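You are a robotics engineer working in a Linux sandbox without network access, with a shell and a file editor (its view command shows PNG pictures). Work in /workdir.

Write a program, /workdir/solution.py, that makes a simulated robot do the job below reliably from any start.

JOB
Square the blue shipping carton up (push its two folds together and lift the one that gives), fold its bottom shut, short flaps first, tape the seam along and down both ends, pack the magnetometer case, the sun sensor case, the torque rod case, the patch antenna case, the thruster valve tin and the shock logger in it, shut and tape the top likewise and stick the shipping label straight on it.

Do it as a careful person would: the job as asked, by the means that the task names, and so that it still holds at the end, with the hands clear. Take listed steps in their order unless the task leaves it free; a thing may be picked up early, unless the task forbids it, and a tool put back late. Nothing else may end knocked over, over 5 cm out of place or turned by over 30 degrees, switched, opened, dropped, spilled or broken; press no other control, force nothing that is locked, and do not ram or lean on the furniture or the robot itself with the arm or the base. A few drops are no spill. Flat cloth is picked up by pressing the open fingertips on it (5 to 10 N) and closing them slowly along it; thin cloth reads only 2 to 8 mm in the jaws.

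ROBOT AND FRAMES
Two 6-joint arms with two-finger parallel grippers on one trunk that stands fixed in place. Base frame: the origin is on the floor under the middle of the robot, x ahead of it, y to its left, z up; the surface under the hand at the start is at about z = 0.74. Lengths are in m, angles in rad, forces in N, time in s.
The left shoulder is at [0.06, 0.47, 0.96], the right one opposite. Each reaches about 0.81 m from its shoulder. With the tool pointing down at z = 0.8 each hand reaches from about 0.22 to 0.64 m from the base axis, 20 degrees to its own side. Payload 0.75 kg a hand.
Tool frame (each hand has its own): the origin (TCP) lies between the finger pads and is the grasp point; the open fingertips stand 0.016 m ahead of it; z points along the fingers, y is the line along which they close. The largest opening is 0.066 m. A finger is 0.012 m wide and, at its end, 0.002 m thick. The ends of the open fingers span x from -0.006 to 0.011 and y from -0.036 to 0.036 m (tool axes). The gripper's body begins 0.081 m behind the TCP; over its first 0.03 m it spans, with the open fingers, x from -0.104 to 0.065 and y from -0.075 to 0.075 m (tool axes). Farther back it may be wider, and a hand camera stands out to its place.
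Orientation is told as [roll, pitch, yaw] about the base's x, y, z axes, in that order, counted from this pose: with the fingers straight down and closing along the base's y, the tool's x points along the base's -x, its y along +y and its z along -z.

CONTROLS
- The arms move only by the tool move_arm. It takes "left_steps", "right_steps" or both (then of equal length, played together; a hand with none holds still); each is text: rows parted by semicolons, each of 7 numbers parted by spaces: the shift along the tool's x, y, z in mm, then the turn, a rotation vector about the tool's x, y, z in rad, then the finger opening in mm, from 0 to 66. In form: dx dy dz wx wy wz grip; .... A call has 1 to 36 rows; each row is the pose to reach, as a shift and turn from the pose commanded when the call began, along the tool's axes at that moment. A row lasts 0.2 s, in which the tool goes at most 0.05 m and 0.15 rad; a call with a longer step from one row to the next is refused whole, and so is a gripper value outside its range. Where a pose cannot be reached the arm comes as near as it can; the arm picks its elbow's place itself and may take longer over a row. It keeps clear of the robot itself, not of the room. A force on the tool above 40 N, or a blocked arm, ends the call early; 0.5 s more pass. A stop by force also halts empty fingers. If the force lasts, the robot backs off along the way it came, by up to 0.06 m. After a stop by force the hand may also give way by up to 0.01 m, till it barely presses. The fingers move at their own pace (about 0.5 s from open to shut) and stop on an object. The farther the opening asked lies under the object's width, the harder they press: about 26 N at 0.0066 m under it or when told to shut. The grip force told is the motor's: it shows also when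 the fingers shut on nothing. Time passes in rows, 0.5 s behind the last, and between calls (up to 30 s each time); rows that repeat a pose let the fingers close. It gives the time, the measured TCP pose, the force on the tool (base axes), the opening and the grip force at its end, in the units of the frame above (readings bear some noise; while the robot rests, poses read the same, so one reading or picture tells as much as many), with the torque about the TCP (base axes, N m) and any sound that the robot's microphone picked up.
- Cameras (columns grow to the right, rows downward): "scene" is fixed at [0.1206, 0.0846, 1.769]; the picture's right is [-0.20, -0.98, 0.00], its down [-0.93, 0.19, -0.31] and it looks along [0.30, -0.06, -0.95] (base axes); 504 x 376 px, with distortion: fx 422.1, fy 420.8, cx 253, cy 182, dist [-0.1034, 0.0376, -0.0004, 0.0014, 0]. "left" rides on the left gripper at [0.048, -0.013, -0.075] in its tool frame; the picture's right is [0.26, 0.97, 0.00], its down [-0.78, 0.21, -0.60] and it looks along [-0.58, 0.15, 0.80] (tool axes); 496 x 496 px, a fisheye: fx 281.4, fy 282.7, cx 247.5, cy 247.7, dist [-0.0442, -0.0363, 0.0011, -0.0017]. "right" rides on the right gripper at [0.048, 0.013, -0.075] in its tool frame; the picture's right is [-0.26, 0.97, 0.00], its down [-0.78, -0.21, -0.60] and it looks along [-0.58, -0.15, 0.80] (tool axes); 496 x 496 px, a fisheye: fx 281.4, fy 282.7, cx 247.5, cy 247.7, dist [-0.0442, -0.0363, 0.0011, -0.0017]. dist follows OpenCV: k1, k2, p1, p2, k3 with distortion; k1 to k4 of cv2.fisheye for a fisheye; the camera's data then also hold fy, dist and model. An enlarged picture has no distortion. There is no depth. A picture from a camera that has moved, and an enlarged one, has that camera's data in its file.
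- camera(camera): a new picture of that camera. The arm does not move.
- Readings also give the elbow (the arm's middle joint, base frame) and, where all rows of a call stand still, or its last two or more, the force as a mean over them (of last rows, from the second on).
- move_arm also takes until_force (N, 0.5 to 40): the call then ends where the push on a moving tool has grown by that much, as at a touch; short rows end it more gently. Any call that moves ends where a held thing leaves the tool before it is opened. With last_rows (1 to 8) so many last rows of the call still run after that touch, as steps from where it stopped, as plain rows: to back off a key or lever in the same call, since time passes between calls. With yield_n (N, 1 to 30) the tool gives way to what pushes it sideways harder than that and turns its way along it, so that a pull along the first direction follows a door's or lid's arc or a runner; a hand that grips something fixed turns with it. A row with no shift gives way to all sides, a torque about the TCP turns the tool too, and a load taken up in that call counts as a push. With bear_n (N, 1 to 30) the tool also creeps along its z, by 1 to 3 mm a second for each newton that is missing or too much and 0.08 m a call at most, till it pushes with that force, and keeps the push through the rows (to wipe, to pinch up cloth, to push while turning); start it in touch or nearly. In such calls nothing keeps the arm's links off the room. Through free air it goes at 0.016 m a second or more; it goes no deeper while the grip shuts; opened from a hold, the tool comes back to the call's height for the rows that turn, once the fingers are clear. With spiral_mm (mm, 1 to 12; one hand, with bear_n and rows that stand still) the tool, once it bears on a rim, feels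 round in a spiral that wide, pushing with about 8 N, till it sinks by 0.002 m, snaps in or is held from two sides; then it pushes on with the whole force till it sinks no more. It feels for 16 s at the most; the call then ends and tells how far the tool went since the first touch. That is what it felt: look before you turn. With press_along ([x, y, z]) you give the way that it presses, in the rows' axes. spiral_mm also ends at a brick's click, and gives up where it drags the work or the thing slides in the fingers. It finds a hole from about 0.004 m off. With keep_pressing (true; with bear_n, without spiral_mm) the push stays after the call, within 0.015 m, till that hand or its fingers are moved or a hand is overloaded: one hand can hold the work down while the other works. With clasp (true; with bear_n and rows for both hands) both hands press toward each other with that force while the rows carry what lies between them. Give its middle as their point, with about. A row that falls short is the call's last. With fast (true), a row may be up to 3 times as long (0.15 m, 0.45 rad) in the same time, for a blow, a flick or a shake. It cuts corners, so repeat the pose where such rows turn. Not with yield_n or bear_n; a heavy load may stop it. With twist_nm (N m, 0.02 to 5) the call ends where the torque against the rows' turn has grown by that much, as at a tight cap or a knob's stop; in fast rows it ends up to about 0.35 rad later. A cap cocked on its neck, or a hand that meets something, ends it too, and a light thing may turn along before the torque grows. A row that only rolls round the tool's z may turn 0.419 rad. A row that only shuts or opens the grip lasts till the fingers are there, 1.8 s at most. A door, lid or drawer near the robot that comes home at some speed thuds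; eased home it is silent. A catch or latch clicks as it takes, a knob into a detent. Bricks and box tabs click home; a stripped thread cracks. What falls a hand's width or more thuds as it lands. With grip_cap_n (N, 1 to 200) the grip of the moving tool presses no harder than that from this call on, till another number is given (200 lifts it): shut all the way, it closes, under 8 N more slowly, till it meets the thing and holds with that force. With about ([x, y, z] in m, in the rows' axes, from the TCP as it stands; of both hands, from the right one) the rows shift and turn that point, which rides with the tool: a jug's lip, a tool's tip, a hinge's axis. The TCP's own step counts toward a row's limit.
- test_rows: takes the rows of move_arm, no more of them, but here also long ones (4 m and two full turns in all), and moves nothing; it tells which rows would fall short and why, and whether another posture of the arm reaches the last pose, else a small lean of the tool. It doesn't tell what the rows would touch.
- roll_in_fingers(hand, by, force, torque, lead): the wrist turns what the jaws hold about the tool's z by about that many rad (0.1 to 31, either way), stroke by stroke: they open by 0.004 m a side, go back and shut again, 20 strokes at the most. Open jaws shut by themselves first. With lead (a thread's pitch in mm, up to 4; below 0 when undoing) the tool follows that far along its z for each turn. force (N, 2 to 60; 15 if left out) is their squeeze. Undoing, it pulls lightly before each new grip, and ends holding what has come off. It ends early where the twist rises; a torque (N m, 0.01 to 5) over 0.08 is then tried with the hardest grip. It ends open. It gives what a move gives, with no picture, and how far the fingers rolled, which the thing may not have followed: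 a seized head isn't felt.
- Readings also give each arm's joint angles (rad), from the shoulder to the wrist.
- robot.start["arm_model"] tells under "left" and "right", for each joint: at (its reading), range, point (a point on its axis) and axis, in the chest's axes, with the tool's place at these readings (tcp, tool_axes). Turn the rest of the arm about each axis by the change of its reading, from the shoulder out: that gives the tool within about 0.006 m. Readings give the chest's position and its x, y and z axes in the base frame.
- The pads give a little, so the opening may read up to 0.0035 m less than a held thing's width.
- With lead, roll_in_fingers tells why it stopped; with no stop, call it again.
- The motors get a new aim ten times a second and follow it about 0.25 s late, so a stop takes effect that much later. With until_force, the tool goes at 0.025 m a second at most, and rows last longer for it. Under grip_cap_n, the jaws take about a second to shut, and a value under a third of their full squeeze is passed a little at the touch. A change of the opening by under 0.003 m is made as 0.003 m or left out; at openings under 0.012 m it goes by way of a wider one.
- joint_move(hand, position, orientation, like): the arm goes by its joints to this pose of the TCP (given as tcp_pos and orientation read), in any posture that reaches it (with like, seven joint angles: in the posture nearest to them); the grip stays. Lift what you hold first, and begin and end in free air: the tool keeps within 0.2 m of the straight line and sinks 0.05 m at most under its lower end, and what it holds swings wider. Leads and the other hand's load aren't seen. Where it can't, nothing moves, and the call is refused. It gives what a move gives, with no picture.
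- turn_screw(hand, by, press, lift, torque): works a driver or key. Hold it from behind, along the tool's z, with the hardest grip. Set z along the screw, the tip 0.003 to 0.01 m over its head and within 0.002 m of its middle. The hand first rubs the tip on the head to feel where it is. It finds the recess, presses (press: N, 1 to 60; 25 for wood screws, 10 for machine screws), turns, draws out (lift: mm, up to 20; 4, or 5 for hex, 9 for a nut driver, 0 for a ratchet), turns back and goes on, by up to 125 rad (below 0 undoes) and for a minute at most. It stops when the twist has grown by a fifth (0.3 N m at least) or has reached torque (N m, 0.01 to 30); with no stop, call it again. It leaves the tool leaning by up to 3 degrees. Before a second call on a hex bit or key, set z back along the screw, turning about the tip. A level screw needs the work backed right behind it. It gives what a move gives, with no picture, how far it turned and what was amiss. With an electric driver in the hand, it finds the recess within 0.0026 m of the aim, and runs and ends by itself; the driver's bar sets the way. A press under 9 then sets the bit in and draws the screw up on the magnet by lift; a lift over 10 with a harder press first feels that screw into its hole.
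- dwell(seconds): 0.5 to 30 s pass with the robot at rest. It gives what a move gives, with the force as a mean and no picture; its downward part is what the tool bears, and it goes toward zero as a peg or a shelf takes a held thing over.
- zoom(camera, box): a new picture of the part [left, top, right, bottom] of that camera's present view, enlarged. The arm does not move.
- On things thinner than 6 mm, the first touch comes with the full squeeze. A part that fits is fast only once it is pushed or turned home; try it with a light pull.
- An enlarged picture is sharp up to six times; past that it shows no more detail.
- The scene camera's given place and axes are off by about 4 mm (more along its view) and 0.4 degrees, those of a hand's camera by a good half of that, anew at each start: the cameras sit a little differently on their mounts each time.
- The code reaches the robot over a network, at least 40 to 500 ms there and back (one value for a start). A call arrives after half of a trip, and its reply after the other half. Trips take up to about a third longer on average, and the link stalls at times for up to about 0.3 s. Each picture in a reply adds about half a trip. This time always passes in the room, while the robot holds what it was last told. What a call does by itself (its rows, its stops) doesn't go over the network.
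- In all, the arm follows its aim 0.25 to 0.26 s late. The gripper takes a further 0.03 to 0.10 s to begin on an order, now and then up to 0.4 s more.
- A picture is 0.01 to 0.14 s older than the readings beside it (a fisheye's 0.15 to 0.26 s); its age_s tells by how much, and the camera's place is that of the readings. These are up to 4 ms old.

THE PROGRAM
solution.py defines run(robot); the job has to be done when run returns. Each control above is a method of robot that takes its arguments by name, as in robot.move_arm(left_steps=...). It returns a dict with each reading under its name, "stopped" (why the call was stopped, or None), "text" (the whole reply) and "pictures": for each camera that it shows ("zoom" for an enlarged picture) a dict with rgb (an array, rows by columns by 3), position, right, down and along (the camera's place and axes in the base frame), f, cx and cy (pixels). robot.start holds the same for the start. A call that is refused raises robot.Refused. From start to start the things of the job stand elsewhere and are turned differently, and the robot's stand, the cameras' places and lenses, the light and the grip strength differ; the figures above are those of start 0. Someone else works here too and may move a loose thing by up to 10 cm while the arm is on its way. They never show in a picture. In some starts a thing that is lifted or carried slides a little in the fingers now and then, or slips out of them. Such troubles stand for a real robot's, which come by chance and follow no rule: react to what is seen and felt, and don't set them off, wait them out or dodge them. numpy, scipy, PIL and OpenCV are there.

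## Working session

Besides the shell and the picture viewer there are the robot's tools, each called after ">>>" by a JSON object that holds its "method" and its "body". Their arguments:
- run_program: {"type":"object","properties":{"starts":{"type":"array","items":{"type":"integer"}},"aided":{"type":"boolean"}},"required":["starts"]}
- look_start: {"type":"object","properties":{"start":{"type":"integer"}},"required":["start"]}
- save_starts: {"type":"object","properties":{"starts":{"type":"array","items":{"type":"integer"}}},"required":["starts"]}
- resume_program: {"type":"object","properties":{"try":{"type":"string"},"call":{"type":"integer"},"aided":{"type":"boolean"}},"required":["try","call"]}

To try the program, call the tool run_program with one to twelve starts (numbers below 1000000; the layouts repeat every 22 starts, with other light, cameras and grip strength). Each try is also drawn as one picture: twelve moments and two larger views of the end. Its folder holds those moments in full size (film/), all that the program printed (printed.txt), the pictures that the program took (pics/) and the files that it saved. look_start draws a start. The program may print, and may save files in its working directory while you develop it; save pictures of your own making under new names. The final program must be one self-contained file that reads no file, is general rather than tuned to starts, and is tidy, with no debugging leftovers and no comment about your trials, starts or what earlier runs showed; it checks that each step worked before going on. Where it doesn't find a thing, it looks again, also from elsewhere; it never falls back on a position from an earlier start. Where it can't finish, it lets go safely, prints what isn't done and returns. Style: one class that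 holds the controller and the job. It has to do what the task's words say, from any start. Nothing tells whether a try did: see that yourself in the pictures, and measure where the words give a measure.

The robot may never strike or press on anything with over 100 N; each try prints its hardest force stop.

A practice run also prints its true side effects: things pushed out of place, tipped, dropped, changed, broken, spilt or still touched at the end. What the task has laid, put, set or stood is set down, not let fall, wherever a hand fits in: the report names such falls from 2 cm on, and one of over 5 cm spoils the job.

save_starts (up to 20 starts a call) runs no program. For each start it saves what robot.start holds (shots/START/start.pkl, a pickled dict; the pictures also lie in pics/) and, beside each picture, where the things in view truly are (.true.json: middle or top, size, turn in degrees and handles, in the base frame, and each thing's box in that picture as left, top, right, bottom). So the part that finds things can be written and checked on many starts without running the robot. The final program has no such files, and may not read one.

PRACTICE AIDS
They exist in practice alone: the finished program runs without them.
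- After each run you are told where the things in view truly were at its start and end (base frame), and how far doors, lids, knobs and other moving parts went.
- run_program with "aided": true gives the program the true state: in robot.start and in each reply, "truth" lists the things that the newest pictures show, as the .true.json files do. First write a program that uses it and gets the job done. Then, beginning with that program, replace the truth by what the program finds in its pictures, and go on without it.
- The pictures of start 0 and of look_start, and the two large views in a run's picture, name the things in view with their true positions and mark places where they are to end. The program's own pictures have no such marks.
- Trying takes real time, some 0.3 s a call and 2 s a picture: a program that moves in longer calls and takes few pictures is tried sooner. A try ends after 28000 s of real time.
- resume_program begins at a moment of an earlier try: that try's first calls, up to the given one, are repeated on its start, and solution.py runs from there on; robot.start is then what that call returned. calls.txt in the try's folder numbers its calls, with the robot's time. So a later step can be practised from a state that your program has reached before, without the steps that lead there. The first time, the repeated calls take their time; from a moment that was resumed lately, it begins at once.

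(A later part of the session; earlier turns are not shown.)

```bash
cd /workdir/src; cat 65_tape.py
```

```text
    # ------------------------------------------------------------ taping

    def see_held(self, name, hand, spread):
        """Measure how a thing sits in a hand, from which it may be off by a spread in the hand's axes."""
        T, before = self.at(hand), (self.state.copy(), self.doubt.copy())
        self.expect(name, T @ inverse(self.holds[name]))
        R, lever = T[:3, :3], self.where(name)[:3, 3] - backed(T, TIP)[:3, 3]
        effect = np.block([[R, np.cross(R.T, lever).T], [np.zeros((3, 3)), R]]) * spread
        self.doubt[PART[name], PART[name]] = effect @ effect.T
        self.held[hand] = []
        seen = self.see(name, hand, 0.012) or self.see(name, hand, 0.04)
        self.hold(hand, name, inverse(self.where(name)) @ self.at(hand))
        self.state, self.doubt = before
        return seen

    def slant(self):
        """By how many degrees the gun dips in a hand that points straight down."""
        return math.degrees(math.asin(self.holds[GUN][0, 2]))

    def on_nose(self, G, degrees):
        """The hand's pose with the gun in it tipped onto its nose, which draws back so as to take up no more room."""
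        G = G @ pose((-0.057 * math.sin(rad(degrees)), 0, 0))
        return turned(G, G[:3, 1] * rad(degrees), apply(G, NOSE)) @ self.holds[GUN]

    def tipping(self, G):
        """The hand's poses while the gun, loose between the pads, turns from lying flat to how it is held."""
        T = self.on_nose(G, self.slant())
        pads = [backed(self.on_nose(G, degrees), TIP)[:3, 3] for degrees in np.linspace(0, self.slant(), 7)]
        return [shifted(T, p - pads[-1]) for p in pads]

    def raising(self, G):
        """The hand's poses from there on until the gun hangs over its place: steeply, or it would slip round."""
        poses = [self.on_nose(G, degrees) for degrees in np.linspace(self.slant(), min(self.slant() + 16, 70), 4)]
        return poses + [shifted(poses[-1], UP * 0.03 - G[:3, 0] * 0.01)]

    def gun_spot(self, G):
        """The gun's pose, turned a little if the wrist's stop is in the way there, and joint angles over its handle."""
        def path(G):
            T = self.tipping(G)[0]
            return {RIGHT: [backed(T, 0.09), T, self.raising(G)[-1]]}

        choices = [turned(G, UP * rad(turn), (G @ GUN_GRASP)[:3, 3]) for turn in (0, 4, -4, 8, -8, 12, -12, 16, -16)]
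        G, q = self.easiest("reach the tape gun", choices, path, GUN, "table", opening=0.04, most=0.4, laden=False)
        return G, q[RIGHT]

    def swing(self, goal):
        """Take the hand to a pose, turning the hanging gun round in free air near the right shoulder."""
        start = self.aim(RIGHT)
        first, last = [azimuth(T[:3, 1]) + SQUARE for T in (start, goal)]

        def path(choice):
            place, pitch, way = choice
            hands = [upright(place, yaw) @ pitched(pitch) @ pose(R=GUN_HOLD[:3, :3])
                     for yaw in first + np.linspace(0, way * (way * (last - first) % (2 * math.pi)), 7)]
            near, far = [shifted(blend(end, T, 0.3), UP * 0.5 * (place[2] - end[2, 3]))
                         for end, T in ((start, hands[0]), (goal, hands[-1]))]
            return [near, *hands, far, goal]

        places = (0.38, -0.47, 1.01), (0.33, -0.5, 1.01), (0.4, -0.56, 1.01), (0.36, -0.45, 1.1)
        gap, best = self.room(RIGHT), (0, None)
        for choice in itertools.product(places, (72, 62), (1, -1)):
            ease = rehearse(RIGHT, [start, *path(choice)], gap, self.posture(RIGHT), best[0])[0]
            best = (ease * 1.05, choice) if ease > best[0] else best
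        if best[0]:
            self.move({RIGHT: path(best[1])}, 0.1)
        else:
            self.travel(RIGHT, goal, near=self.posture(RIGHT), speed=0.1)

    def topple_gun(self):
        """Tip the gun, which a fall has left standing on its roll, onto the side on which it lay."""
        G = self.where(GUN)
        back, top = unit(G[:3, 2] * (1, 1, 0)), apply(G, ROLL) + UP * 0.036

        def path(choice):
            turn, tilt, sign = choice
            out = rot(UP * rad(turn)) @ unit((top - SHOULDER[RIGHT]) * (1, 1, 0))
            return {RIGHT: [pointing(top + back * by + UP * up, out, tilt, x=out * sign)
                            for by, up in ((0.05, 0.06), (0.05, 0), (-0.035, 0), (-0.02, 0.07))]}

        choices = [(turn, tilt, sign) for tilt in (0, 20, 40) for turn in (0, 40, -40) for sign in (-1, 1)]
        choice, q = self.easiest("lay the tape gun flat", choices, path, GUN, opening=0, most=0.6)
        self.travel(RIGHT, q[RIGHT], 0)
        self.move(path(choice), 0.03)
        self.expect(GUN, shifted(G, -back * 0.07))
        self.fallen.add(GUN)
        self.park(RIGHT)

    def take_gun(self):
        """Take the gun by its handle and tip it onto its nose, so that it hangs from the hand at a slant."""
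        self.holds[GUN] = GUN_HOLD
        self.check_place(GUN)
        if abs(self.where(GUN)[2, 2]) < 0.5:
            self.topple_gun()
            self.check_place(GUN)
        if self.where(GUN)[2, 2] < 0.5:
            raise Failed("the tape gun doesn't lie right side up")
        self.approach(GUN, lambda: {RIGHT: (self.gun_spot(self.where(GUN))[1], 0.04)})
        self.gun_place = self.where(GUN) if self.gun_place is None else self.gun_place
        G = self.gun_spot(self.where(GUN))[0]
        self.move({RIGHT: self.tipping(G)[0]}, 0.06)
        self.set_grip({RIGHT: 0})
        if abs(self.gap(RIGHT) - 0.022) > 0.004:
            raise Failed("the tape gun's handle isn't between the fingers")
        self.hold(RIGHT, GUN, GUN_HOLD)
        self.set_grip({RIGHT: 0}, grip_cap_n=10)
        self.move({RIGHT: self.tipping(G)}, 0.05, rest=2)
        self.set_grip({RIGHT: 0}, grip_cap_n=200)
        self.move({RIGHT: self.raising(G)[:-1]}, 0.05)
        self.load[RIGHT] = 0.3, apply(inverse(GUN_HOLD), (0.02, -0.005, -0.005))
        self.move({RIGHT: self.raising(G)[-1]}, 0.05)
        self.see_gun()
        self.swing(self.stroke(self.where(CARTON))[0])

    def see_gun(self):
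        return self.see_held(GUN, RIGHT, vec(0.005, 0.001, 0.005, 0.03, 0.1, 0.03))

    def lift_gun(self):
        """Take the gun from wherever it is at the carton to where the stroke begins."""
        T = self.where(CARTON)
        along, across, height = apply(inverse(T) @ self.at(RIGHT) @ inverse(self.holds[GUN]), ROLLER)
        if abs(across) < 0.05:
            self.roll((along, max(height - TOP, 0.04), along * 200), (-0.165, 0.045, -10), speed=0.06)

    def return_gun(self):
        if not self.holding[RIGHT] and self.has_moved(GUN, self.gun_place, 0.03):
            self.take_gun()
        if self.holding[RIGHT]:
            self.put_gun_back()

    def put_gun_back(self):
        G = self.gun_spot(self.gun_place)[0]
        self.swing(self.raising(G)[-1])
        self.see_gun()
        self.move({RIGHT: self.raising(G)[-2::-1]}, 0.04)
        self.set_grip({RIGHT: 0}, grip_cap_n=10)
        self.load[RIGHT] = NO_LOAD
        self.move({RIGHT: self.tipping(G)[::-1]}, 0.05, rest=2)
        self.let_go(RIGHT, 0.04)
        self.move({RIGHT: backed(self.aim(RIGHT), 0.09)})
        self.expect(GUN, G)
        self.holds[GUN] = GUN_HOLD
        self.park(RIGHT)
        self.check_place(GUN)

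    def rolling(self, T, *points):
        """The hand's poses for the gun's roller to be at points (along the seam, over the top, lean of the gun)."""
        guns = [facing((along, 0, TOP + height), (0, 1, 0), x=(-math.sin(rad(lean)), 0, -math.cos(rad(lean))))
                for along, height, lean in points]
        return [T @ gun @ pose(-ROLLER) @ self.holds[GUN] for gun in guns]

    def stroke(self, T):
        return self.rolling(T, (-0.165, 0.03, -15), (-0.152, -0.045, -48), (-0.135, 0.012, -48), (-0.11, 0.03, -5),
                            (0, 0.012, 5), (0.126, 0.012, 28), (0.155, 0, 68), (0.135, -0.055, 68), (0.16, 0.07, 40))

    def seam_search(self, T):
        return ([(along, turn) for turn in (10, 30, 50) for along in (0, 0.04)],
                lambda choice: {LEFT: [shifted(self.straddle(T), UP * 0.04), self.beside_seam(T, choice)]}, 0.04)

    def ease_of_taping(self, T, most=0.9):
        at_gun = placed(inverse(self.where(GUN) @ GUN_GRASP) @ T, self.hull())
        most = min(most, clearance(np.vstack([finger_balls(0.04), PALM]), at_gun) / 0.035)
        return self.ease_of(([0], lambda _: {RIGHT: self.stroke(T)}, 0.02), self.long_flap_search(LEFT, T),
                            self.seam_search(T), self.long_flap_search(RIGHT, T), most=most)

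    def roll(self, *points, speed=0.025):
        """Lead the gun's roller through points. Tells whether tape was heard to come off the roll."""
        def reachable(along, height, lean):
            poses = self.rolling(self.where(CARTON), *[(along, height, lean * share) for share in np.linspace(1, 0.6, 11)])
            return next((T for T in poses if spare_reach(RIGHT, T) > 0.012), poses[-1])

        self.heard.clear()
        if not self.move({RIGHT: [reachable(*point) for point in points]}, speed, rest=1):
            raise Failed("the tape gun was stopped")
        return "rip" in self.heard

    def press_roller(self, point, inward):
        """Step the roller from a point in the air into the card, until it trails its aim or pries the fingers open.

        Gives the point that is then aimed at.
        """
        def trails(aim):
            self.roll(aim)
            G = inverse(self.where(CARTON)) @ self.at(RIGHT) @ inverse(self.holds[GUN])
            return vec((aim[:2] - (apply(G, ROLLER) - UP * TOP)[::2]) @ inward[:2], self.gap(RIGHT))

        self.roll(point, speed=0.04)
        self.see_gun()
        free = trails(point + inward * 0.006)
        for depth in np.arange(0.02, 0.052, 0.003):
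            if (trails(point + inward * depth) - free > (0.009, 0.0004)).any():
                return point + inward * depth
        raise Failed("the tape gun doesn't meet the carton")

    def tape_stretch(self, point, inward, firmer, onward):
        """Set the roller on and roll it onward, again and harder if no tape is heard. Gives the aim at the end."""
        for aim in self.press_roller(point, inward) + np.outer(firmer + vec(0, 0.003, 0.006, 0.009), inward):
            if self.roll(aim, aim + onward, speed=0.02):
                return aim + onward
        raise Failed("the tape doesn't stick")

    def tape_wall(self, side, first, last, leans):
        """Tape an end wall from one height to another. The squarer the gun stands on it, the less it pries the fingers."""
        def path(lean):
            return {RIGHT: self.rolling(self.where(CARTON), (side * 0.155, first, lean), (side * 0.135, -0.058, lean))}

        try:
            lean = self.easiest("", leans, path, CARTON, least=0.39, most=0.4)[0]
        except Failed:
            lean = leans[-1]
        return self.tape_stretch(vec(side * 0.155, first, lean), vec(-side, 0, 0), 0.004, vec(0, last - first, 0))

    def hold_beside_seam(self):
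        T = self.where(CARTON)
        choice, q = self.easiest("hold the carton", *self.seam_search(T)[:2], CARTON, opening=0.04)
        H = self.beside_seam(T, choice)
        if self.at(LEFT)[2, 3] > H[2, 3] + 0.04:
            self.travel(LEFT, q[LEFT])
        self.move({LEFT: [shifted(self.straddle(T), UP * 0.04), (shifted(H, UP * 0.04), 0.04)]}, 0.1)
        self.move({LEFT: self.pressing(LEFT, H, -UP * 11)}, 0.04)

    def roll_off_top(self, height):
        self.roll((0.06, height, 12), (0.126, height + 0.002, 28), (0.138, height + 0.016, 35), (0.157, 0.028, 50))

    def tear_off(self):
        """Draw the gun away, which parts the tape, and clear the top. Tells whether all of the seam is seen taped."""
        self.roll((0.16, 0.07, 40), speed=0.06)
        self.move({LEFT: shifted(self.at(LEFT), UP * 0.06 - self.where(CARTON)[:3, 1] * 0.04)})
        self.park(LEFT)
        self.roll((0.05, 0.05, 20), (-0.165, 0.045, -10), speed=0.08)
        self.see_carton([90] * 4, (48, 90, 48, 90))
        seam = apply(self.where(CARTON), [(u, 0, TOP) for u in np.linspace(-0.11, 0.11, 12)])
        view = self.view(SCENE, seam)
        return (sample(likeness(TAPE, view), project(view, seam)) > 0.5).all()

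    def lay_tape(self):
        """Roll the tape up the right end wall, along the seam and down the left end wall."""
        landing, down = vec(-0.108, 0.034, -5), vec(0, -1, 0)
        along = self.tape_wall(-1, -0.042, 0.002, (-60, -56, -52, -48))[0]
        self.roll((along, 0.004, -45), (along, 0.03, -35), (-0.108, 0.034, -12))
        height = self.tape_stretch(landing, down, 0.006, vec(0.078, 0, 5))[1]
        self.hold_beside_seam()
        self.roll_off_top(height)
        along, height, _ = self.tape_wall(1, -0.005, -0.048, (82, 78, 74, 70, 66))
        self.roll((along, height, 60), (0.155, height, 50))
        for firmer in (0.007, 0.01, None):
            if self.tear_off():
                return
            if firmer:
                self.hold_beside_seam()
                aim = self.press_roller(landing, down) + down * firmer
                self.roll(aim)
                self.roll_off_top(aim[1])
        raise Failed("the tape has a gap")
```

```bash
cd /workdir/src; cat 50_square.py 55_carry.py
```

```text
    # ------------------------------------------------------------ squaring up

    def shear(self):
        return self.state[PART[FOLDS]][0]

    def lying(self):
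        """Of the carton on its side: the middle of the wall on the table, and the way along it to the left."""
        T = self.where(CARTON)
        return vec(*(T[:2, 3] + T[:2, 0] * WIDTH / 2 * math.cos(self.shear())), TABLE), T[:3, 0]

    def sheared(self, degrees, drift=0):
        """The pose and the folds' angles of the carton on its side, opened by so much and pushed to the right."""
        foot, u = self.lying()
        middle = foot + UP * CARD - u * drift + WIDTH / 2 * (UP * math.sin(rad(degrees)) - u * math.cos(rad(degrees)))
        return facing(middle, np.cross(UP, u), x=u), (degrees, 0, 0, 0, 0)

    def see_lying(self):
        """Measure where the carton lies on its side and how far it has opened."""
        self.see_guesses([self.sheared(degrees) for degrees in (math.degrees(self.shear()), 60, 40, 20, 2, 90)], LYING)

    def square_up(self):
        """The flat carton gives only if both folds are pushed at the height of their creases, so a few are tried."""
        self.see_lying()
        for heights in ((0, 0), (-0.001, -0.0015), (0.001, 0.0015), (-0.001, 0.0015), (0.001, -0.0015)) * 2:
            if self.shear() < rad(12):
                self.lift_fold(heights)
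            if self.shear() > rad(12):
                self.overbend()
            if self.shear() > rad(86):
                return
        raise Failed("the carton doesn't stay square")

    def at_fold(self, hand, angle, out=0.0, up=0.0):
        """A hand at its fold when the carton is sheared to so many degrees.

        The left fingers prop their fold, and in the end push the carton along. Of the right ones the lower is at
        the crease, or, with some depth, behind the wall while the upper is on the top.
        """
        (foot, u), (along, tilt, skew, drift, height, depth) = self.lying(), self.stance[hand]
        foot = foot + np.cross(UP, u) * along - u * np.interp(angle, (64, 80), (0, drift)) + UP * (height + up)
        skewed = rot(UP * rad(np.interp(angle, (50, 80), (skew, skew / 2 * (hand == LEFT))))) @ u
        if hand == LEFT:
            tip = foot + u * (LENGTH / 2 + 0.004 + out) + UP * np.interp(angle, (54, 64), (0.0025, 0.012))
            return pointing(tip, -skewed, np.interp(angle, (70, 88), (tilt, 44 + abs(skew) / 10)), y=skewed)
        tilt = np.interp(angle, (30, 70, 100, 135), (tilt, 32, 32, 24))
        slant = max(rad(angle), SQUARE - rad(tilt))
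        tip = (foot - u * (LENGTH / 2 + 0.003 + out) + UP * CARD + WIDTH * (UP * math.sin(rad(angle)) - u * math.cos(rad(angle)))
               + depth * (ASTRIDE * math.sin(rad(tilt)) / math.sin(slant) - CARD) * (u * math.cos(slant) - UP * math.sin(slant)))
        return pointing(tip, skewed, tilt, y=skewed) @ pose((0, ASTRIDE / 2, 0))

    def reach_folds(self, ends, drifts, heights, depth):
        """Bring the hands beside the folds, each held so that it can follow its fold up to an angle."""
        start = math.degrees(self.shear())

        def sweep(hand, choice):
            self.stance[hand] = choice
            end = ends[hand == RIGHT]
            return {hand: [self.at_fold(hand, start, 0.012, 0.05), self.at_fold(hand, start, 0.012)]
                    + [self.at_fold(hand, angle) for angle in np.linspace(start, end, 13)] + [self.at_fold(hand, end, 0.06, 0.1)]}

        def plan():
            goals = {}
            for hand, height, opening in zip(HANDS, heights, (0, ASTRIDE)):
                choices = [(along, tilt, skew, drift, height, depth) for tilt in (28, 20) for skew in (0, -25, 25, -45, 45)
                           for drift in (drifts if hand == LEFT else self.stance[LEFT][3:4]) for along in (0, 0.035, -0.035)]
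                self.stance[hand], q = self.easiest("reach the folds", choices, lambda choice: sweep(hand, choice),
                                                    CARTON, "table", opening=opening)
                goals[hand] = q[hand], opening
            return goals

        self.approach(CARTON, plan)
        return math.degrees(self.shear())

    def bend(self, angles, share=1.0, hands=HANDS, speed=0.06, rest=0):
        """Follow the folds through some angles, pushing with a share of the force that this takes."""
        paths, u = {hand: [] for hand in hands}, self.lying()[1]
        for angle in angles:
            inward = np.interp(angle, (12, 26, 60, 80, 88, 105, 135), (19, 15, 8, 8, 18, 16, 10))
            force = share * rot(np.cross(UP, u) * rad(angle)) @ (u * inward + UP * np.interp(angle, (2, 90, 135), (0, 6.5, 9)))
            for hand in hands:
                paths[hand].append(self.pressing(hand, self.at_fold(hand, angle), force if hand == RIGHT else -u * (force @ u)))
        return self.move(paths, speed, rest)

    def leave_folds(self, degrees, *hands):
        """Draw hands back from the carton, which is then sheared by about so much."""
        u = self.lying()[1]
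        self.move({hand: [shifted(self.at(hand), u * (out if hand == LEFT else -out) + UP * up)
                          for out, up in ((0.008, 0.004), (0.05, 0.08))] for hand in hands}, 0.08)
        self.expect_carton(*self.sheared(degrees, self.stance[RIGHT][3]), LYING)
        self.stance[RIGHT] = self.stance[RIGHT][:3] + (0,) + self.stance[RIGHT][4:]
        self.park(*hands)

    def lift_fold(self, heights):
        """Push the two folds together and lift the right one."""
        def span():
            return math.dist(self.at(LEFT)[:3, 3], apply(self.at(RIGHT), (0, -ASTRIDE / 2, 0)))

        start = self.reach_folds((66, 75), [0], heights, 0)
        self.move({hand: [self.at_fold(hand, start, 0.01, 0.05), self.at_fold(hand, 1, 0.01, 0.003)] for hand in HANDS}, 0.08)
        self.move({hand: self.at_fold(hand, 0, 0.01, -0.006) for hand in HANDS}, 0.012, rest=1)
        for hand in HANDS:
            self.touches_table(hand)
        self.move({hand: [self.at_fold(hand, start, 0.01), self.at_fold(hand, start)] for hand in HANDS}, 0.02)
        gives = self.bend([start], speed=0.03) and span() > LENGTH + WIDTH - 0.015
        if gives:
            before = span()
            gives = self.bend(np.linspace(start, 26, 7)[1:], speed=0.04) and 0.005 < before - span() < 0.024
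            if gives and self.bend(range(30, 76, 5), rest=15):
                self.bend((68, 60, 52, 44), 0.2)
            else:
                self.bend(np.linspace(26, start, 5), 0.6)
        self.leave_folds(25 if gives else start, *HANDS)
        self.see_lying()

    def overbend(self):
        """Bend the carton far past square, as it springs back by some 50 degrees."""
        drift = np.clip(self.lying()[0][1] + 0.04, 0.04, 0.11)
        start = self.reach_folds((88, 135), drift + vec(0, 0.04, -0.04), (0, 0), 1) - 2
        self.move({hand: [self.at_fold(hand, start, 0.012, 0.05), self.at_fold(hand, start, 0.012)] for hand in HANDS}, 0.06)
        if self.bend([start], 0.5) and self.bend(np.linspace(start + 4, 88, 14)):
            self.leave_folds(88, LEFT)
            if self.bend(range(92, 138, 4), 1, [RIGHT], rest=20):
                self.bend(range(132, 95, -6), 0.6, [RIGHT])
                self.bend((92, 86), 0.1, [RIGHT])
            self.leave_folds(90, RIGHT)
        else:
            self.leave_folds(start, *HANDS)
        self.see_lying()

    # ------------------------------------------------------------ moving the carton

    def hull(self):
        """The box round the square carton with its upper flaps straight, in its own frame."""
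        points = corners(carton_boxes(SQUARE, np.zeros(4), self.lower_flaps)).reshape(-1, 3)
        return box((points.min(0) + points.max(0)) / 2, np.ptp(points, axis=0))

    def resting(self, T, lift=0.0):
        """A pose of the carton, raised or lowered until its lowest point is so high over the table."""
        return shifted(T, UP * (TABLE + lift - corners(placed(T, self.hull()))[..., 2].min()))

    def spots(self, places, *rolls):
        """The carton's poses at places (x, y, yaw), with x counted from as near to the robot as the table allows."""
        near = max(self.edge + 0.085, 0.35)
        return [self.resting(upright((near + x, y, 0), rad(yaw)) @ rolled(roll)) for x, y, yaw in places for roll in rolls or [0]]

    def rated(self, spots, then=lambda T, most: most):
        """The spots that are clear of other things, each with how easy then(T, most) finds the next steps there."""
        others = balls_round(self.surroundings(CARTON, "table", "platform"))
        rooms = [(T, min(0.9, clearance(others, placed(T, self.hull())) / 0.025)) for T in spots]
        return [(T, then(T, room)) for T, room in rooms if room > 0]

    def see_carton(self, *flaps):
        """Measure where the squared carton is; its upper flaps are as they were, or at one of these sets of angles."""
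        T = self.resting(self.where(CARTON))
        self.see_guesses([(T, (90, *angles)) for angles in flaps or [self.flaps()]])

    def upper_side(self, T):
        """Which side of the taped carton is seen to be up near a pose: -1 its bottom, 0 a printed wall, 1 its open top.

        Its outline is much the same in all three cases.
        """
        middle = upright((*placed(T, self.hull())[0, 0, :2], TABLE + 0.18), azimuth(T[:3, 0]))
        top = apply(middle, level_grid((-0.09, -0.066), (0.09, 0.066), 0.003, 0))
        view = self.view(SCENE, top, 0.15)
        tape, letters = [sample(likeness(name, view), project(view, top)).mean() for name in (TAPE, LABEL)]
        return -1 if tape > 0.15 else 0 if letters > 0.015 else 1

    def clasps(self, side, *poses):
        """Ways to lay the fingers' ends, which alone hold by friction, on a short wall: high up at all these poses."""
        middle = sum(T[2, :3] * (0.875 - T[2, 3]) for T in poses).clip((0, -0.045, -0.03), (0, 0.045, 0.03))
        return [facing(middle + (side * (LENGTH / 2 + CARD), 0, 0), (-side, 0, 0), y=(0, sign, 0)) @ pitched(pitch)
                for pitch in (8, 0, -8) for sign in (1, -1)]

    def ease_of_clasping(self, T, most=0.9):
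        return self.ease_of(*[(self.clasps(side, T), lambda H, hand=hand: {hand: [backed(T @ H, 0.035), T @ H]}, CLASP)
                              for hand, side in SIDES], most=most)

    def stand_up(self, *then):
        """Lift the carton by its short walls and roll it, a quarter at a time, till the flaps to be folded point up."""
        for _ in range(8):
            T = self.where(CARTON)
            if T[2, 2] > 0.5:
                return
            self.look_round()
            if self.ease_of_clasping(T) < 0.4:
                self.slide_shut() if T[2, 2] < -0.5 else self.slide_lying()
                continue
            spots = (self.spots(ACROSS, 90, -90), self.ease_of_clasping) if T[2, 2] < -0.5 else (self.spots(ACROSS), *then)
            self.carry(self.rated(*spots), self.clasps, CLASP, CLASP, 0.04, 10)
        raise Failed("the carton doesn't get turned over")

    def slide(self, spots, *how):
        """Slide the carton to the best of some rated spots, or half of the way if the hands can't follow it there."""
        return self.carry(spots + [(blend(self.where(CARTON), T, 0.5), 0.7 * ease) for T, ease in spots], *how)

    def slide_lying(self):
        """Nudge the carton on its side to where both hands can clasp it."""
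        def grasps(side, start, _):
            up = start[2, :3]
            tip, way = vec(side * (LENGTH / 2 + CARD + 0.005), 0, 0) + up * 0.03, -side * vec(1, 0, 0)
            return [turned(facing(tip, way * math.sin(rad(tilt)) - up * math.cos(rad(tilt)), y=(0, 0, sign)), way * swivel, tip)
                    for swivel in (0, 0.6, -0.6) for tilt in (55, 42, 68, 30) for sign in (1, -1)]

        T = self.where(CARTON)
        off = wrap(SQUARE - azimuth(T[:3, 0]))
        spots = [shifted(turned(T, UP * off * share, T[:3, 3]), heading(SQUARE - off + off * share / 2) * by)
                 for by in (0, 0.04, -0.04, 0.08, -0.08, 0.12, -0.12) for share in (1, 0.5, 0)]
        self.slide(self.rated(spots, self.ease_of_clasping), grasps, CLASP, CLASP)

    def slide_shut(self):
        """Slide the carton, taped side up, to where both hands can clasp it; each goes astride a corner."""
        def grasps(side, *_):
            out = side * unit((1, 1, 0))
            tip = side * vec(LENGTH / 2 + CARD, WIDTH / 2 + CARD, 0) + out * (0.005 - CLASP / 2) - UP * 0.02
            return [facing(tip, UP * math.cos(rad(tilt)) - out * math.sin(rad(tilt)), y=np.cross(UP, out) * sign)
                    for tilt in (55, 40) for sign in (-1, 1)]

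        self.slide(self.rated(self.spots(ACROSS, 180), self.ease_of_clasping), grasps, CLASP, CLASP)

    def slide_open(self, places, ease):
        """Slide the carton by its two standing long flaps to the one of some places where it is easiest to go on."""
        def grasps(side, *_):
            over_short_flap = ((0.08, 40), (0.09, 60)) if self.flaps()[1::2].min() > 76 else ()
            return [pointing(vec(side * along, -side * (WIDTH + CARD) / 2, HINGE[0] + FLAP - 0.035), vec(-side, 0, 0), tilt,
                             y=(0, sign, 0)) for along, tilt in ((0.06, 20), (0.06, 0), *over_short_flap, (0, 0)) for sign in (1, -1)]

        self.look_round()
        spots = self.rated(self.spots(places), ease)
        for _ in range(4):
            if 0.6 * self.slide(spots, grasps, 0.04, 0, 0.003) < ease(self.where(CARTON)):
                return
        raise Failed("the carton doesn't get to where it is needed")

    def carry(self, spots, grasps, wide, narrow, lift=0.0, squeeze=0):
        """Take the carton in both hands to the best of some rated spots. Gives that one's rating."""
        others = balls_round(self.surroundings(CARTON, "table", "platform"))
        way = {}

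        def course(goal):
            start = self.resting(self.where(CARTON))
            between = [self.resting(blend(start, goal, t), lift) for t in np.linspace(0, 1, 9)]
            return [start, *between, self.resting(goal, min(lift, 0.006)), goal]

        def path(grasp, steps):
            poses = [T @ grasp for T in steps[:1] + steps[1:-2:2] + steps[-1:]]
            return [backed(poses[0], back), *poses, backed(poses[-1], back)]

        def plan():
            best = 0
            for goal, rating in spots:
                if rating <= 1.1 * best:
                    continue
                steps, tried = course(goal), {}
                ease = min(rating, *[0.2 + clearance(others, placed(T, self.hull())) / 0.02 for T in steps[3:]])
                try:
                    for hand, side in SIDES:
                        tried[hand] = self.easiest("hold the carton", grasps(side, steps[0], goal),
                                                   lambda grasp: {hand: path(grasp, steps)}, CARTON,
                                                   opening=wide, least=1.1 * best, most=ease)
                        ease = self.ease
                except Failed:
                    continue
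                best = ease
                way.update(tried, goal=goal, rating=rating)
            if not best:
                raise Failed("there is no way to move the carton")
            return {hand: (way[hand][1][hand], wide) for hand in HANDS}

        def holding(poses):
            return {hand: [self.pressing(hand, T @ way[hand][0], -side * squeeze * T[:3, 0]) for T in poses]
                    for hand, side in SIDES}

        def beside(T, *gaps):
            return {hand: [backed(T @ way[hand][0], gap) for gap in gaps] for hand in HANDS}

        back = 0.035 if narrow else 0.06
        self.approach(CARTON, plan)
        steps = course(way["goal"])
        self.move(beside(steps[0], 0.008), 0.06)
        self.move(holding(steps[:1]), 0.025)
        self.set_grip(dict.fromkeys(HANDS, narrow))
        if self.move(holding(steps[1:-1]), 0.08):
            self.move(holding(steps[-1:]), 0.02, rest=1)
        else:
            self.move({hand: shifted(self.aim(hand), -UP * lift) for hand in HANDS}, 0.03)
        self.set_grip(dict.fromkeys(HANDS, wide))
        self.move({hand: [backed(self.at(hand), gap) for gap in (0.003, back)] for hand in HANDS}, 0.05)
        self.expect(CARTON, steps[-1])
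        self.park(*HANDS)
        between = [blend(steps[0], steps[-1], t) for t in (0.7, 0.3)]
        poses = steps[-1], steps[0], *[resting_on(T, end) for T in between for end in (steps[-1], steps[0])]
        if squeeze and self.lower_flaps:
            up = self.upper_side(steps[-1])
            poses = [T for T in poses if round(T[2, 2]) == up] or poses
        self.see_guesses([(T, (90, *self.flaps())) for T in poses])
        return way["rating"]
```

```bash
cd /workdir/src; cat 60_flaps.py 75_label.py; cat dev.py dry_more.py
```

```text
    # ------------------------------------------------------------ folding the flaps

    def flaps(self):
        return np.degrees(self.state[PART[FOLDS]][1:])

    def at_short_flap(self, hand, T, angle, lean, out=0.0):
        """The inner finger of an open hand on the short flap on its side, and the way in which that flap gives."""
        inward, across = T[:3, 0] * (-1 if hand == LEFT else 1), T[:3, 1]
        along, onward = [inward * math.sin(a) + UP * math.cos(a) for a in (rad(angle), rad(angle + 90))]
        tip = T[:3, 3] - inward * (LENGTH + CARD) / 2 + UP * HINGE[1] + along * 0.05 - onward * (0.003 + out)
        H = pointing(tip, inward, np.interp(angle, (0, 70), (42, 33)), y=T[:3, 0])
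        H = H @ pose((0, 0.03 if hand == LEFT else -0.03, 0), rot((0, rad(lean), 0)))
        return H, onward

    def short_flap_path(self, hand, T, lean):
        return ([self.at_short_flap(hand, T, 0, lean, 0.035)[0]]
                + [self.at_short_flap(hand, T, angle, lean)[0] for angle in (0, 45, 90, 140)])

    def fold_short_flaps(self):
        """Push both short flaps in together, and hold them far past shut until they stay shut."""
        leans = {}

        def plan():
            goals = {}
            for hand in HANDS:
                leans[hand], q = self.easiest("fold the short flaps", (0, -12, 12, -24),
                                              lambda lean: {hand: self.short_flap_path(hand, self.where(CARTON), lean)},
                                              CARTON, opening=0.06)
                goals[hand] = q[hand], 0.06
            return goals

        def push(angles, share, out=0.0, speed=0.06):
            paths = {hand: [] for hand in HANDS}
            for hand, angle in itertools.product(HANDS, angles):
                H, onward = self.at_short_flap(hand, self.where(CARTON), angle, leans[hand], out)
                paths[hand].append(self.pressing(hand, H, onward * share * np.interp(angle, (0, 120, 136), (0, 5, 9))))
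            return self.move(paths, speed)

        for seconds in (15, 30, 30):
            self.approach(CARTON, plan)
            if push(range(0, 137, 8), 1):
                self.call("dwell", seconds=seconds)
            push(range(128, 70, -12), 0.3)
            out = self.where(CARTON)[:3, 0] * 0.012
            self.move({hand: [shifted(self.at(hand), out * side + UP * up) for up in (0.006, 0.09)] for hand, side in SIDES}, 0.08)
            self.forget(FOLDS, value=np.radians((90, 0, 85, 0, 85)))
            self.park(*HANDS)
            self.see_carton((0, 85, 0, 85), (0, 55, 0, 55), (0, 0, 0, 0))
            if self.flaps()[1::2].min() > 76:
                return
        raise Failed("the short flaps don't stay shut")

    def at_long_flap(self, hand, T, angle, lean, out=0.0, along=0.03):
        """Shut fingers on the long flap that is the hand's own, and the way in which that flap gives."""
        inward = vec(0, 1 if hand == LEFT else -1, 0)
        radial, onward = [inward * math.sin(a) + UP * math.cos(a) for a in (rad(angle), rad(angle + 90))]
        tip = (vec(along, 0, HINGE[0]) - inward * (WIDTH + CARD) / 2 + radial * np.interp(angle, (0, 90), (0.065, 0.05))
               - onward * (0.004 + out))
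        return T @ pointing(tip, inward, np.interp(angle, (0, 90), (40, 30)), x=(1, 0, 0)) @ pitched(-lean), T[:3, :3] @ onward

    def straddle(self, T):
        """The left hand with a finger on each long flap, near their left ends."""
        return T @ pointing(vec(0.06, 0, TOP + 0.003), vec(-1, 0, 0), 40, x=(1, 0, 0))

    def beside_seam(self, T, choice):
        """The left hand on its own long flap, out of the tape gun's way."""
        along, turn = choice
        toward = heading(SQUARE + rad(turn))
        return T @ pointing(vec(along, -0.062, TOP + 0.003), toward, 40, x=toward)

    def long_flap_search(self, hand, T):
        def path(lean):
            poses = [self.at_long_flap(hand, T, *at)[0] for at in ((0, lean, 0.035), (45, lean), (90, lean))]
            return {hand: poses + [self.straddle(T) if hand == LEFT else shifted(poses[-1], -0.1 * T[:3, 0])]}

        return (25, 15, 35) if hand == LEFT else (0, -15, 15), path, 0

    def fold_long_flaps(self):
        """Fold both long flaps together, and leave the left hand holding them down."""
        leans = {}

        def plan():
            goals = {}
            for hand in HANDS:
                leans[hand], q = self.easiest("fold the long flaps", *self.long_flap_search(hand, self.where(CARTON))[:2],
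                                              CARTON, opening=0)
                goals[hand] = q[hand], 0
            return goals

        def pushing(hand, angle, force, along=0.03):
            H, onward = self.at_long_flap(hand, T, angle, leans[hand], along=along)
            return self.pressing(hand, H, onward * force)

        self.approach(CARTON, plan)
        T = self.where(CARTON)
        if not self.move({hand: [pushing(hand, angle, angle / 15) for angle in range(0, 91, 6)] for hand in HANDS}, 0.06):
            raise Failed("the long flaps don't fold")
        self.move({RIGHT: [pushing(RIGHT, 90, 4, along) for along in (-0.076, -0.07)]}, 0.05)
        first, turning = self.at_long_flap(LEFT, T, 90, leans[LEFT])[0], []
        for t in np.linspace(0.1, 1, 10):
            H = blend(first, self.straddle(T), t)
            turning.append((self.pressing(LEFT, shifted(H, UP * OPEN / 2 * t * abs(H[2, 1])), -UP * (6 + 10 * t)), OPEN * t))
        self.move({LEFT: turning}, 0.05)
        self.move({RIGHT: shifted(self.at(RIGHT), UP * 0.08 + T[:3, 1] * 0.04)})
        self.forget(FOLDS, STANDING, np.radians([90] * 5))
        self.park(RIGHT)
        self.see_carton()
        if self.flaps()[::2].min() < 80:
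            raise Failed("the long flaps aren't shut")

    # ------------------------------------------------------------ labelling

    def at_label(self, L, along, up, pitch, skew):
        """The right hand, with one finger over the other, at the near end of a label."""
        return L @ pointing(vec(along - LABEL_SIZE[0] / 2, 0, up), vec(1, 0, 0), 90 - pitch, x=(0, 1, 0)) @ pitched(skew)

    def peeling(self, choice):
        return [self.at_label(self.where(LABEL), along, up, *choice) for along, up in
                ((-0.06, 0.06), (-0.035, 0.01), (-0.01, 0), (0.012, -0.003), (0, 0.02), (-0.03, 0.07), (-0.1, 0.14))]

    def label_spot(self):
        return self.where(CARTON) @ pose((0, 0.04, TOP))

    def laying(self, height, back=0.0, pitch=25):
        """The right hand, so high over the carton, with the label's far end in its place."""
        return self.at_label(self.label_spot(), LABEL_SIZE[0] - math.sqrt(0.01 - height ** 2) - back, height, pitch, self.skew)

    def lowering(self):
        return [shifted(self.laying(0.06), UP * 0.03)] + [self.laying(height) for height in (0.06, 0.05, 0.04, 0.03, 0.02, 0.012)]

    def take_label(self):
        """Pinch the end of the label that stands out from its feeder, and peel it off."""
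        chosen = []

        def can_lay(skew):
            self.skew = skew
            return rehearse(RIGHT, self.lowering())[0] > 0.2

        def plan():
            choices = [(pitch, skew) for skew in filter(can_lay, (0, 15, -15, 22, -30)) for pitch in (35, 42, 28, 50, 22)]
            chosen[:] = self.easiest("take the label", choices, lambda choice: {RIGHT: self.peeling(choice)},
                                     LABEL, "feeder", opening=0.024, most=0.5)
            return {RIGHT: (chosen[1][RIGHT], OPEN)}

        self.approach(LABEL, plan)
        path = self.peeling(chosen[0])
        self.move({RIGHT: [path[1], (path[2], 0.024)]}, 0.06)
        self.move({RIGHT: path[3]}, 0.03, rest=1)
        self.set_grip({RIGHT: 0})
        self.move({RIGHT: path[4:6]}, 0.03)
        self.move({RIGHT: path[6]}, 0.05)
        self.hold(RIGHT, LABEL, inverse(self.where(LABEL)) @ path[3])
        self.skew = chosen[0][1]

    def stick_label(self):
        """Lay the label's far end on the near flap, press it on with the left hand, let go and press on the rest."""
        L = self.label_spot()

        def finger(along, up, turn, tilt):
            return L @ pointing(vec(along, 0, up), heading(SQUARE + rad(turn)), tilt, x=(1, 0, 0))

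        def paths(choice):
            return {RIGHT: self.lowering(), LEFT: [finger(0.038, 0.06, *choice), finger(-0.038, 0, *choice)]}

        def press(*alongs):
            for along in alongs:
                over, near, on = [finger(along, up, *choice) for up in (0.025, 0.008, 0)]
                self.move({LEFT: [over, near]}, 0.06)
                self.move({LEFT: self.pressing(LEFT, on, -UP * 8)}, 0.03, rest=2)
                self.move({LEFT: over}, 0.06)

        choice, q = self.easiest("lay the label", itertools.product((30, 50, 70), (40, 50)), paths, CARTON, laden=False, most=0.5)
        self.travel(RIGHT, q[RIGHT])
        self.move({RIGHT: self.lowering()[1:]}, 0.03)
        self.travel(LEFT, q[LEFT], 0)
        press(0.038, 0.005)
        self.let_go(RIGHT, 0.012)
        self.move({RIGHT: [self.laying(0.012, 0.03), self.laying(0.04, 0.045, 35)]}, 0.04)
        press(-0.038)
        self.move({LEFT: finger(0, 0.08, *choice)})
        self.park(*HANDS)
        self.expect(LABEL, L, 0.01, 0.1)

    def label(self):
        self.see_carton()
        if not self.holding[RIGHT]:
            self.take_label()
        self.stick_label()

    def check_label(self):
        self.see_carton()
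        if not self.see(LABEL, SCENE, 0.015):
            raise Failed("the label isn't seen on the carton")
        if apart(self.where(LABEL), self.where(CARTON))[1] > rad(8):
            raise Failed("the label is crooked")


import pickle, time
from PIL import Image
np.set_printoptions(precision=3, suppress=True, linewidth=200)
import builtins, os
def print(*a, **k):
    if os.getcwd() == '/tmp/dry': return builtins.print(*a, **k)
    with open('log.txt', 'a') as f: builtins.print(*a, **k, file=f)
NAMES = {'blue shipping carton': CARTON, 'red tape gun': GUN}
class Dev(Packer):
    def __init__(s, robot, resumed=False):
        s.n = 0; s.truth = {}; s.views = []; s.note(robot.start)
        if resumed: s.robot = robot; s.reading = robot.start
        else: super().__init__(robot)
    def note(s, r):
        for t in r.get('truth', []) or []: s.truth[NAMES.get(t['name'], t['name'].replace('blue shipping carton ', ''))] = t
    def call(s, control, **k):
        s.n += 1; r = super().call(control, **k); s.note(r)
        if 'heard' in r.get('text', ''): print('      <%d %s>' % (s.n, r.get('heard')))
        if 'out of reach' in r.get('text', ''): print('SHORT', s.n, [l for l in r['text'].split('\n') if 'out of reach' in l])
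        if r.get('stopped'): s.show('STOP ' + str(r['stopped'])[:100])
        return r
    def show(s, tag=''):
        o = f"[{s.n}] t={s.reading['time']:.0f} {tag}"
        for h in HANDS:
            o += f" | {h[0]} {s.at(h)[:3,3]} e{np.round(s.lag(h)*1000).astype(int)} F{np.round(s.reading[h+'_force']).astype(int)} g{s.gap(h)*1000:.1f}" + (f"/{s.reading[h+'_grip_force']:.0f}" if s.reading[h+'_grip_force'] > 2 else '')
        print(o)
    def save(s, name):
        pickle.dump({k: v for k, v in s.__dict__.items() if k not in ('robot', 'reading', 'views')}, open(name + '.pkl', 'wb')); print('checkpoint', name, 'call', s.n)
    def checkpoint(s, name): s.last = np.r_[s.reading['time'], s.reading['left_tcp_pos'], s.reading['right_tcp_pos']]; s.save(name)
    def restore(s, path):
        f = Packer.__new__(Packer); f.hold_still = lambda h: None
        try: Packer.__init__(f, s.robot)
        except Exception: pass
        del f.hold_still; s.__dict__.update(f.__dict__); s.__dict__.update(pickle.load(open(path, "rb")))
    def view(s, camera, points=None, margin=0.03):
        v = super().view(camera, points, margin); v['n'] = s.n; s.views.append(v); return v
    def drawn(s, name, view, state):
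        v = dict(view, pose=s.true_camera(view, state)[0]); im = v['rgb'].copy(); im[v['hidden'] > 0] += np.uint8([25, 0, 0]) * (im[v['hidden'] > 0] < 200)
        b = s.boxes(name, state, True); e, sh, _ = rim(v, b)
        for u in project(v, rim_points(b, e, sh)): cv2.circle(im, tuple(np.round(u * 8).astype(int).tolist()), 8, (0, 255, 0), -1, shift=3)
        return im
    def fit(s, name, view, reach):
        r = super().fit(name, view, reach); T = s.where(name, r[1])
        if getattr(s, 'quiet', 0): return r
        Image.fromarray(s.drawn(name, view, r[1])).save(f"f{view['n']:04d}_{name.split()[0]}.png")
        print(f"  [{view['n']}] fit {name.split()[0]} {view['camera']} {r[0]:.2f} {T[:3,3]} {math.degrees(azimuth(T[:3,0])):.1f}", np.round(np.degrees(r[1][PART[FOLDS]])) if name == CARTON else '', np.round(np.degrees(r[1][PART['zero', view['camera']]] + r[1][PART['play', view['camera']]]), 1) if view['camera'] in HANDS else '')
        return r
    def shot(s, name, cam=SCENE, p=None, r=0.22):
        v = s.view(cam, p, r)
        if name: Image.fromarray(v['rgb']).save(name + '.png')
        return v
    def told(s, tag=''):
        c = s.truth.get(CARTON); g = s.truth.get(GUN)
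        print(tag, 'truth', c and (c['centre'], c['yaw'], c['tilt']), ' '.join(''.join(w[0] for w in k.split()) + f"={v['now']:.0f}" for k, v in s.truth.items() if 'now' in v), *(('gun', g['centre'], g['yaw'], g['tilt']) if g and getattr(s, 'gunlog', 0) else ()))
    def rep(s, name=None, p=(0.38, -0.02, 0.9), r=0.22): s.show(); s.shot(name, SCENE, p, r); s.told(name or '')
    def move(s, paths, speed=0.15, rest=0, **o):
        r = super().move(paths, speed, rest, **o); s.show('mv'); return r
    def easiest(s, what, *a, **k):
        r = super().easiest(what, *a, **k); print('  easiest', what, r[0], {h: np.round(q, 1) for h, q in r[1].items()}); return r
import traceback, re, glob, json
def stages(robot, *steps, load=None):
    s = Dev(robot, bool(load))
    if load:
        st = re.search(r'start(\d+)', os.environ.get('DRY', '') or os.getcwd()); st = st and st.group(1)
        for f in sorted(glob.glob(f'/workdir/runs/*/{load}.pkl'))[::-1]:
            d = pickle.load(open(f, 'rb'))
            if os.environ.get('DRY') and f'start{st}/' in f or not os.environ.get('DRY') and np.allclose(d['last'][1:], np.r_[robot.start['left_tcp_pos'], robot.start['right_tcp_pos']], atol=0.002) and abs(d['last'][0] - robot.start['time']) < 31: s.restore(f); print('from', f); break
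        else: raise SystemExit('no checkpoint')
        if os.environ.get('DRY'): s.call('dwell', seconds=0.5)
    try:
        for i, step in enumerate(steps):
            print('==', getattr(step, '__name__', step)); s.whys = 0 if i == len(steps) - 1 - int(os.environ.get('BACK', 0)) or not os.environ.get('DRY') else 99
            if isinstance(step, str) and step[0] == '>': s.last = np.r_[s.reading['time'], s.reading['left_tcp_pos'], s.reading['right_tcp_pos']]; s.save(step[1:])
            elif isinstance(step, str): getattr(s, step)(); s.told()
            else: step(s); s.told()
    except Exception: print(traceback.format_exc()[-900:])
    s.show('end'); return s
def why(s, hand, poses, *but, opening=None):
    o = []
    for q in postures(hand, poses[0]):
        w = dict(room=9, reach=9, bend=9, gap=(9, ''))
        for i, T in enumerate(poses):
            q = solve(hand, T, q)
            if q is None: w['lost'] = i; break
            b = arm_balls(hand, q, s.grip[hand] if opening is None else opening, *s.held[hand])
            g = min([(round(clearance(b, x), 3), n[:6], i) for n, x in {**s.fixtures, **{n: s.boxes(n) for n in s.base}}.items() if n not in but])
            w.update(room=round(min(w['room'], joint_room(q)), 2), reach=round(min(w['reach'], spare_reach(hand, T)), 3), bend=round(min(w['bend'], abs(q[4])), 2), gap=min(w['gap'], g))
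        o.append(str(w).replace('np.float64', ''))
    return ' || '.join(o)
def brief(c): return [brief(v) for v in c] if isinstance(c, tuple) else c if isinstance(c, str) else 'T' if np.ndim(c) > 1 else np.round(c, 3).tolist()
def easiest_dev(s, what, choices, paths, *but, **k):
    choices = list(choices)
    try: r = Packer.easiest(s, what, choices, paths, *but, **k)
    except Failed:
        if k.get('least') or not what and not os.environ.get('THEN') or os.environ.get('WHAT', '') not in what: raise
        s.whys = getattr(s, 'whys', 0) + 1
        for c in choices[::1 + len(choices) // int(os.environ.get('WHY', 4))] * (s.whys <= int(os.environ.get('WHYS', 0 if os.environ.get('DRY') else 2))):
            for h, p in paths(c).items(): print('   why', brief(c), h, why(s, h, p, *but, opening=k.get('opening')))
        raise
    if not what: return r
    e = {h: round(rehearse(h, p, s.room(h, *HANDS, *but, opening=k.get('opening'), laden=k.get('laden', True)), r[1][h])[0], 2) for h, p in paths(r[0]).items()}
    s.lines = getattr(s, 'lines', {}); s.lines[what, tuple(r[1])] = ('  easiest', what, brief(r[0]), {h[0]: (float(e[h]), np.round(q, 1).tolist()) for h, q in r[1].items()}); return r
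Dev.easiest = easiest_dev

def travel_dev(s, *a, **k):
    for l in getattr(s, 'lines', {}).values(): print(*l)
    s.lines = {}; return Packer.travel(s, *a, **k)
Dev.travel = travel_dev
import textwrap
_SRC=open(os.environ.get('SOL','/workdir/solution.py')).read()
def patch(name,*pairs):
    i=_SRC.index('    def '+name+'('); m=re.search(r'\n(    def |    # ---|\S)',_SRC[i+8:]); src=textwrap.dedent(_SRC[i:i+8+m.start()])
    for a,b in pairs:
        assert a in src,(name,a); src=src.replace(a,b)
    exec(src,globals()); setattr(Packer,name,globals()[name])
patch('lift_fold',(' and span() > LENGTH + WIDTH - 0.015',''),(' and 0.005 < before - span() < 0.024',''))
_roll=Packer.roll
Packer.roll=lambda s,*a,**k:_roll(s,*a,**k) or True
patch('press_roller',('(trails(point + inward * depth) - free > (0.009, 0.0004)).any()','trails(point + inward * depth) is not None and depth > 0.03'))
patch('tear_off',('return (sample','return True or (sample'))
patch('pick',('abs(self.gap(hand) - width) > 0.006','False'))
Packer.gap=lambda s,h:max(s.reading[h+'_finger_gap'],{GUN:0.0216,LABEL:0,None:0}.get(s.holding[h],min(ITEMS.get(s.holding[h],(0,0))[:2])))
patch('take_gun',('abs(self.gap(RIGHT) - 0.022) > 0.004','False'))
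```

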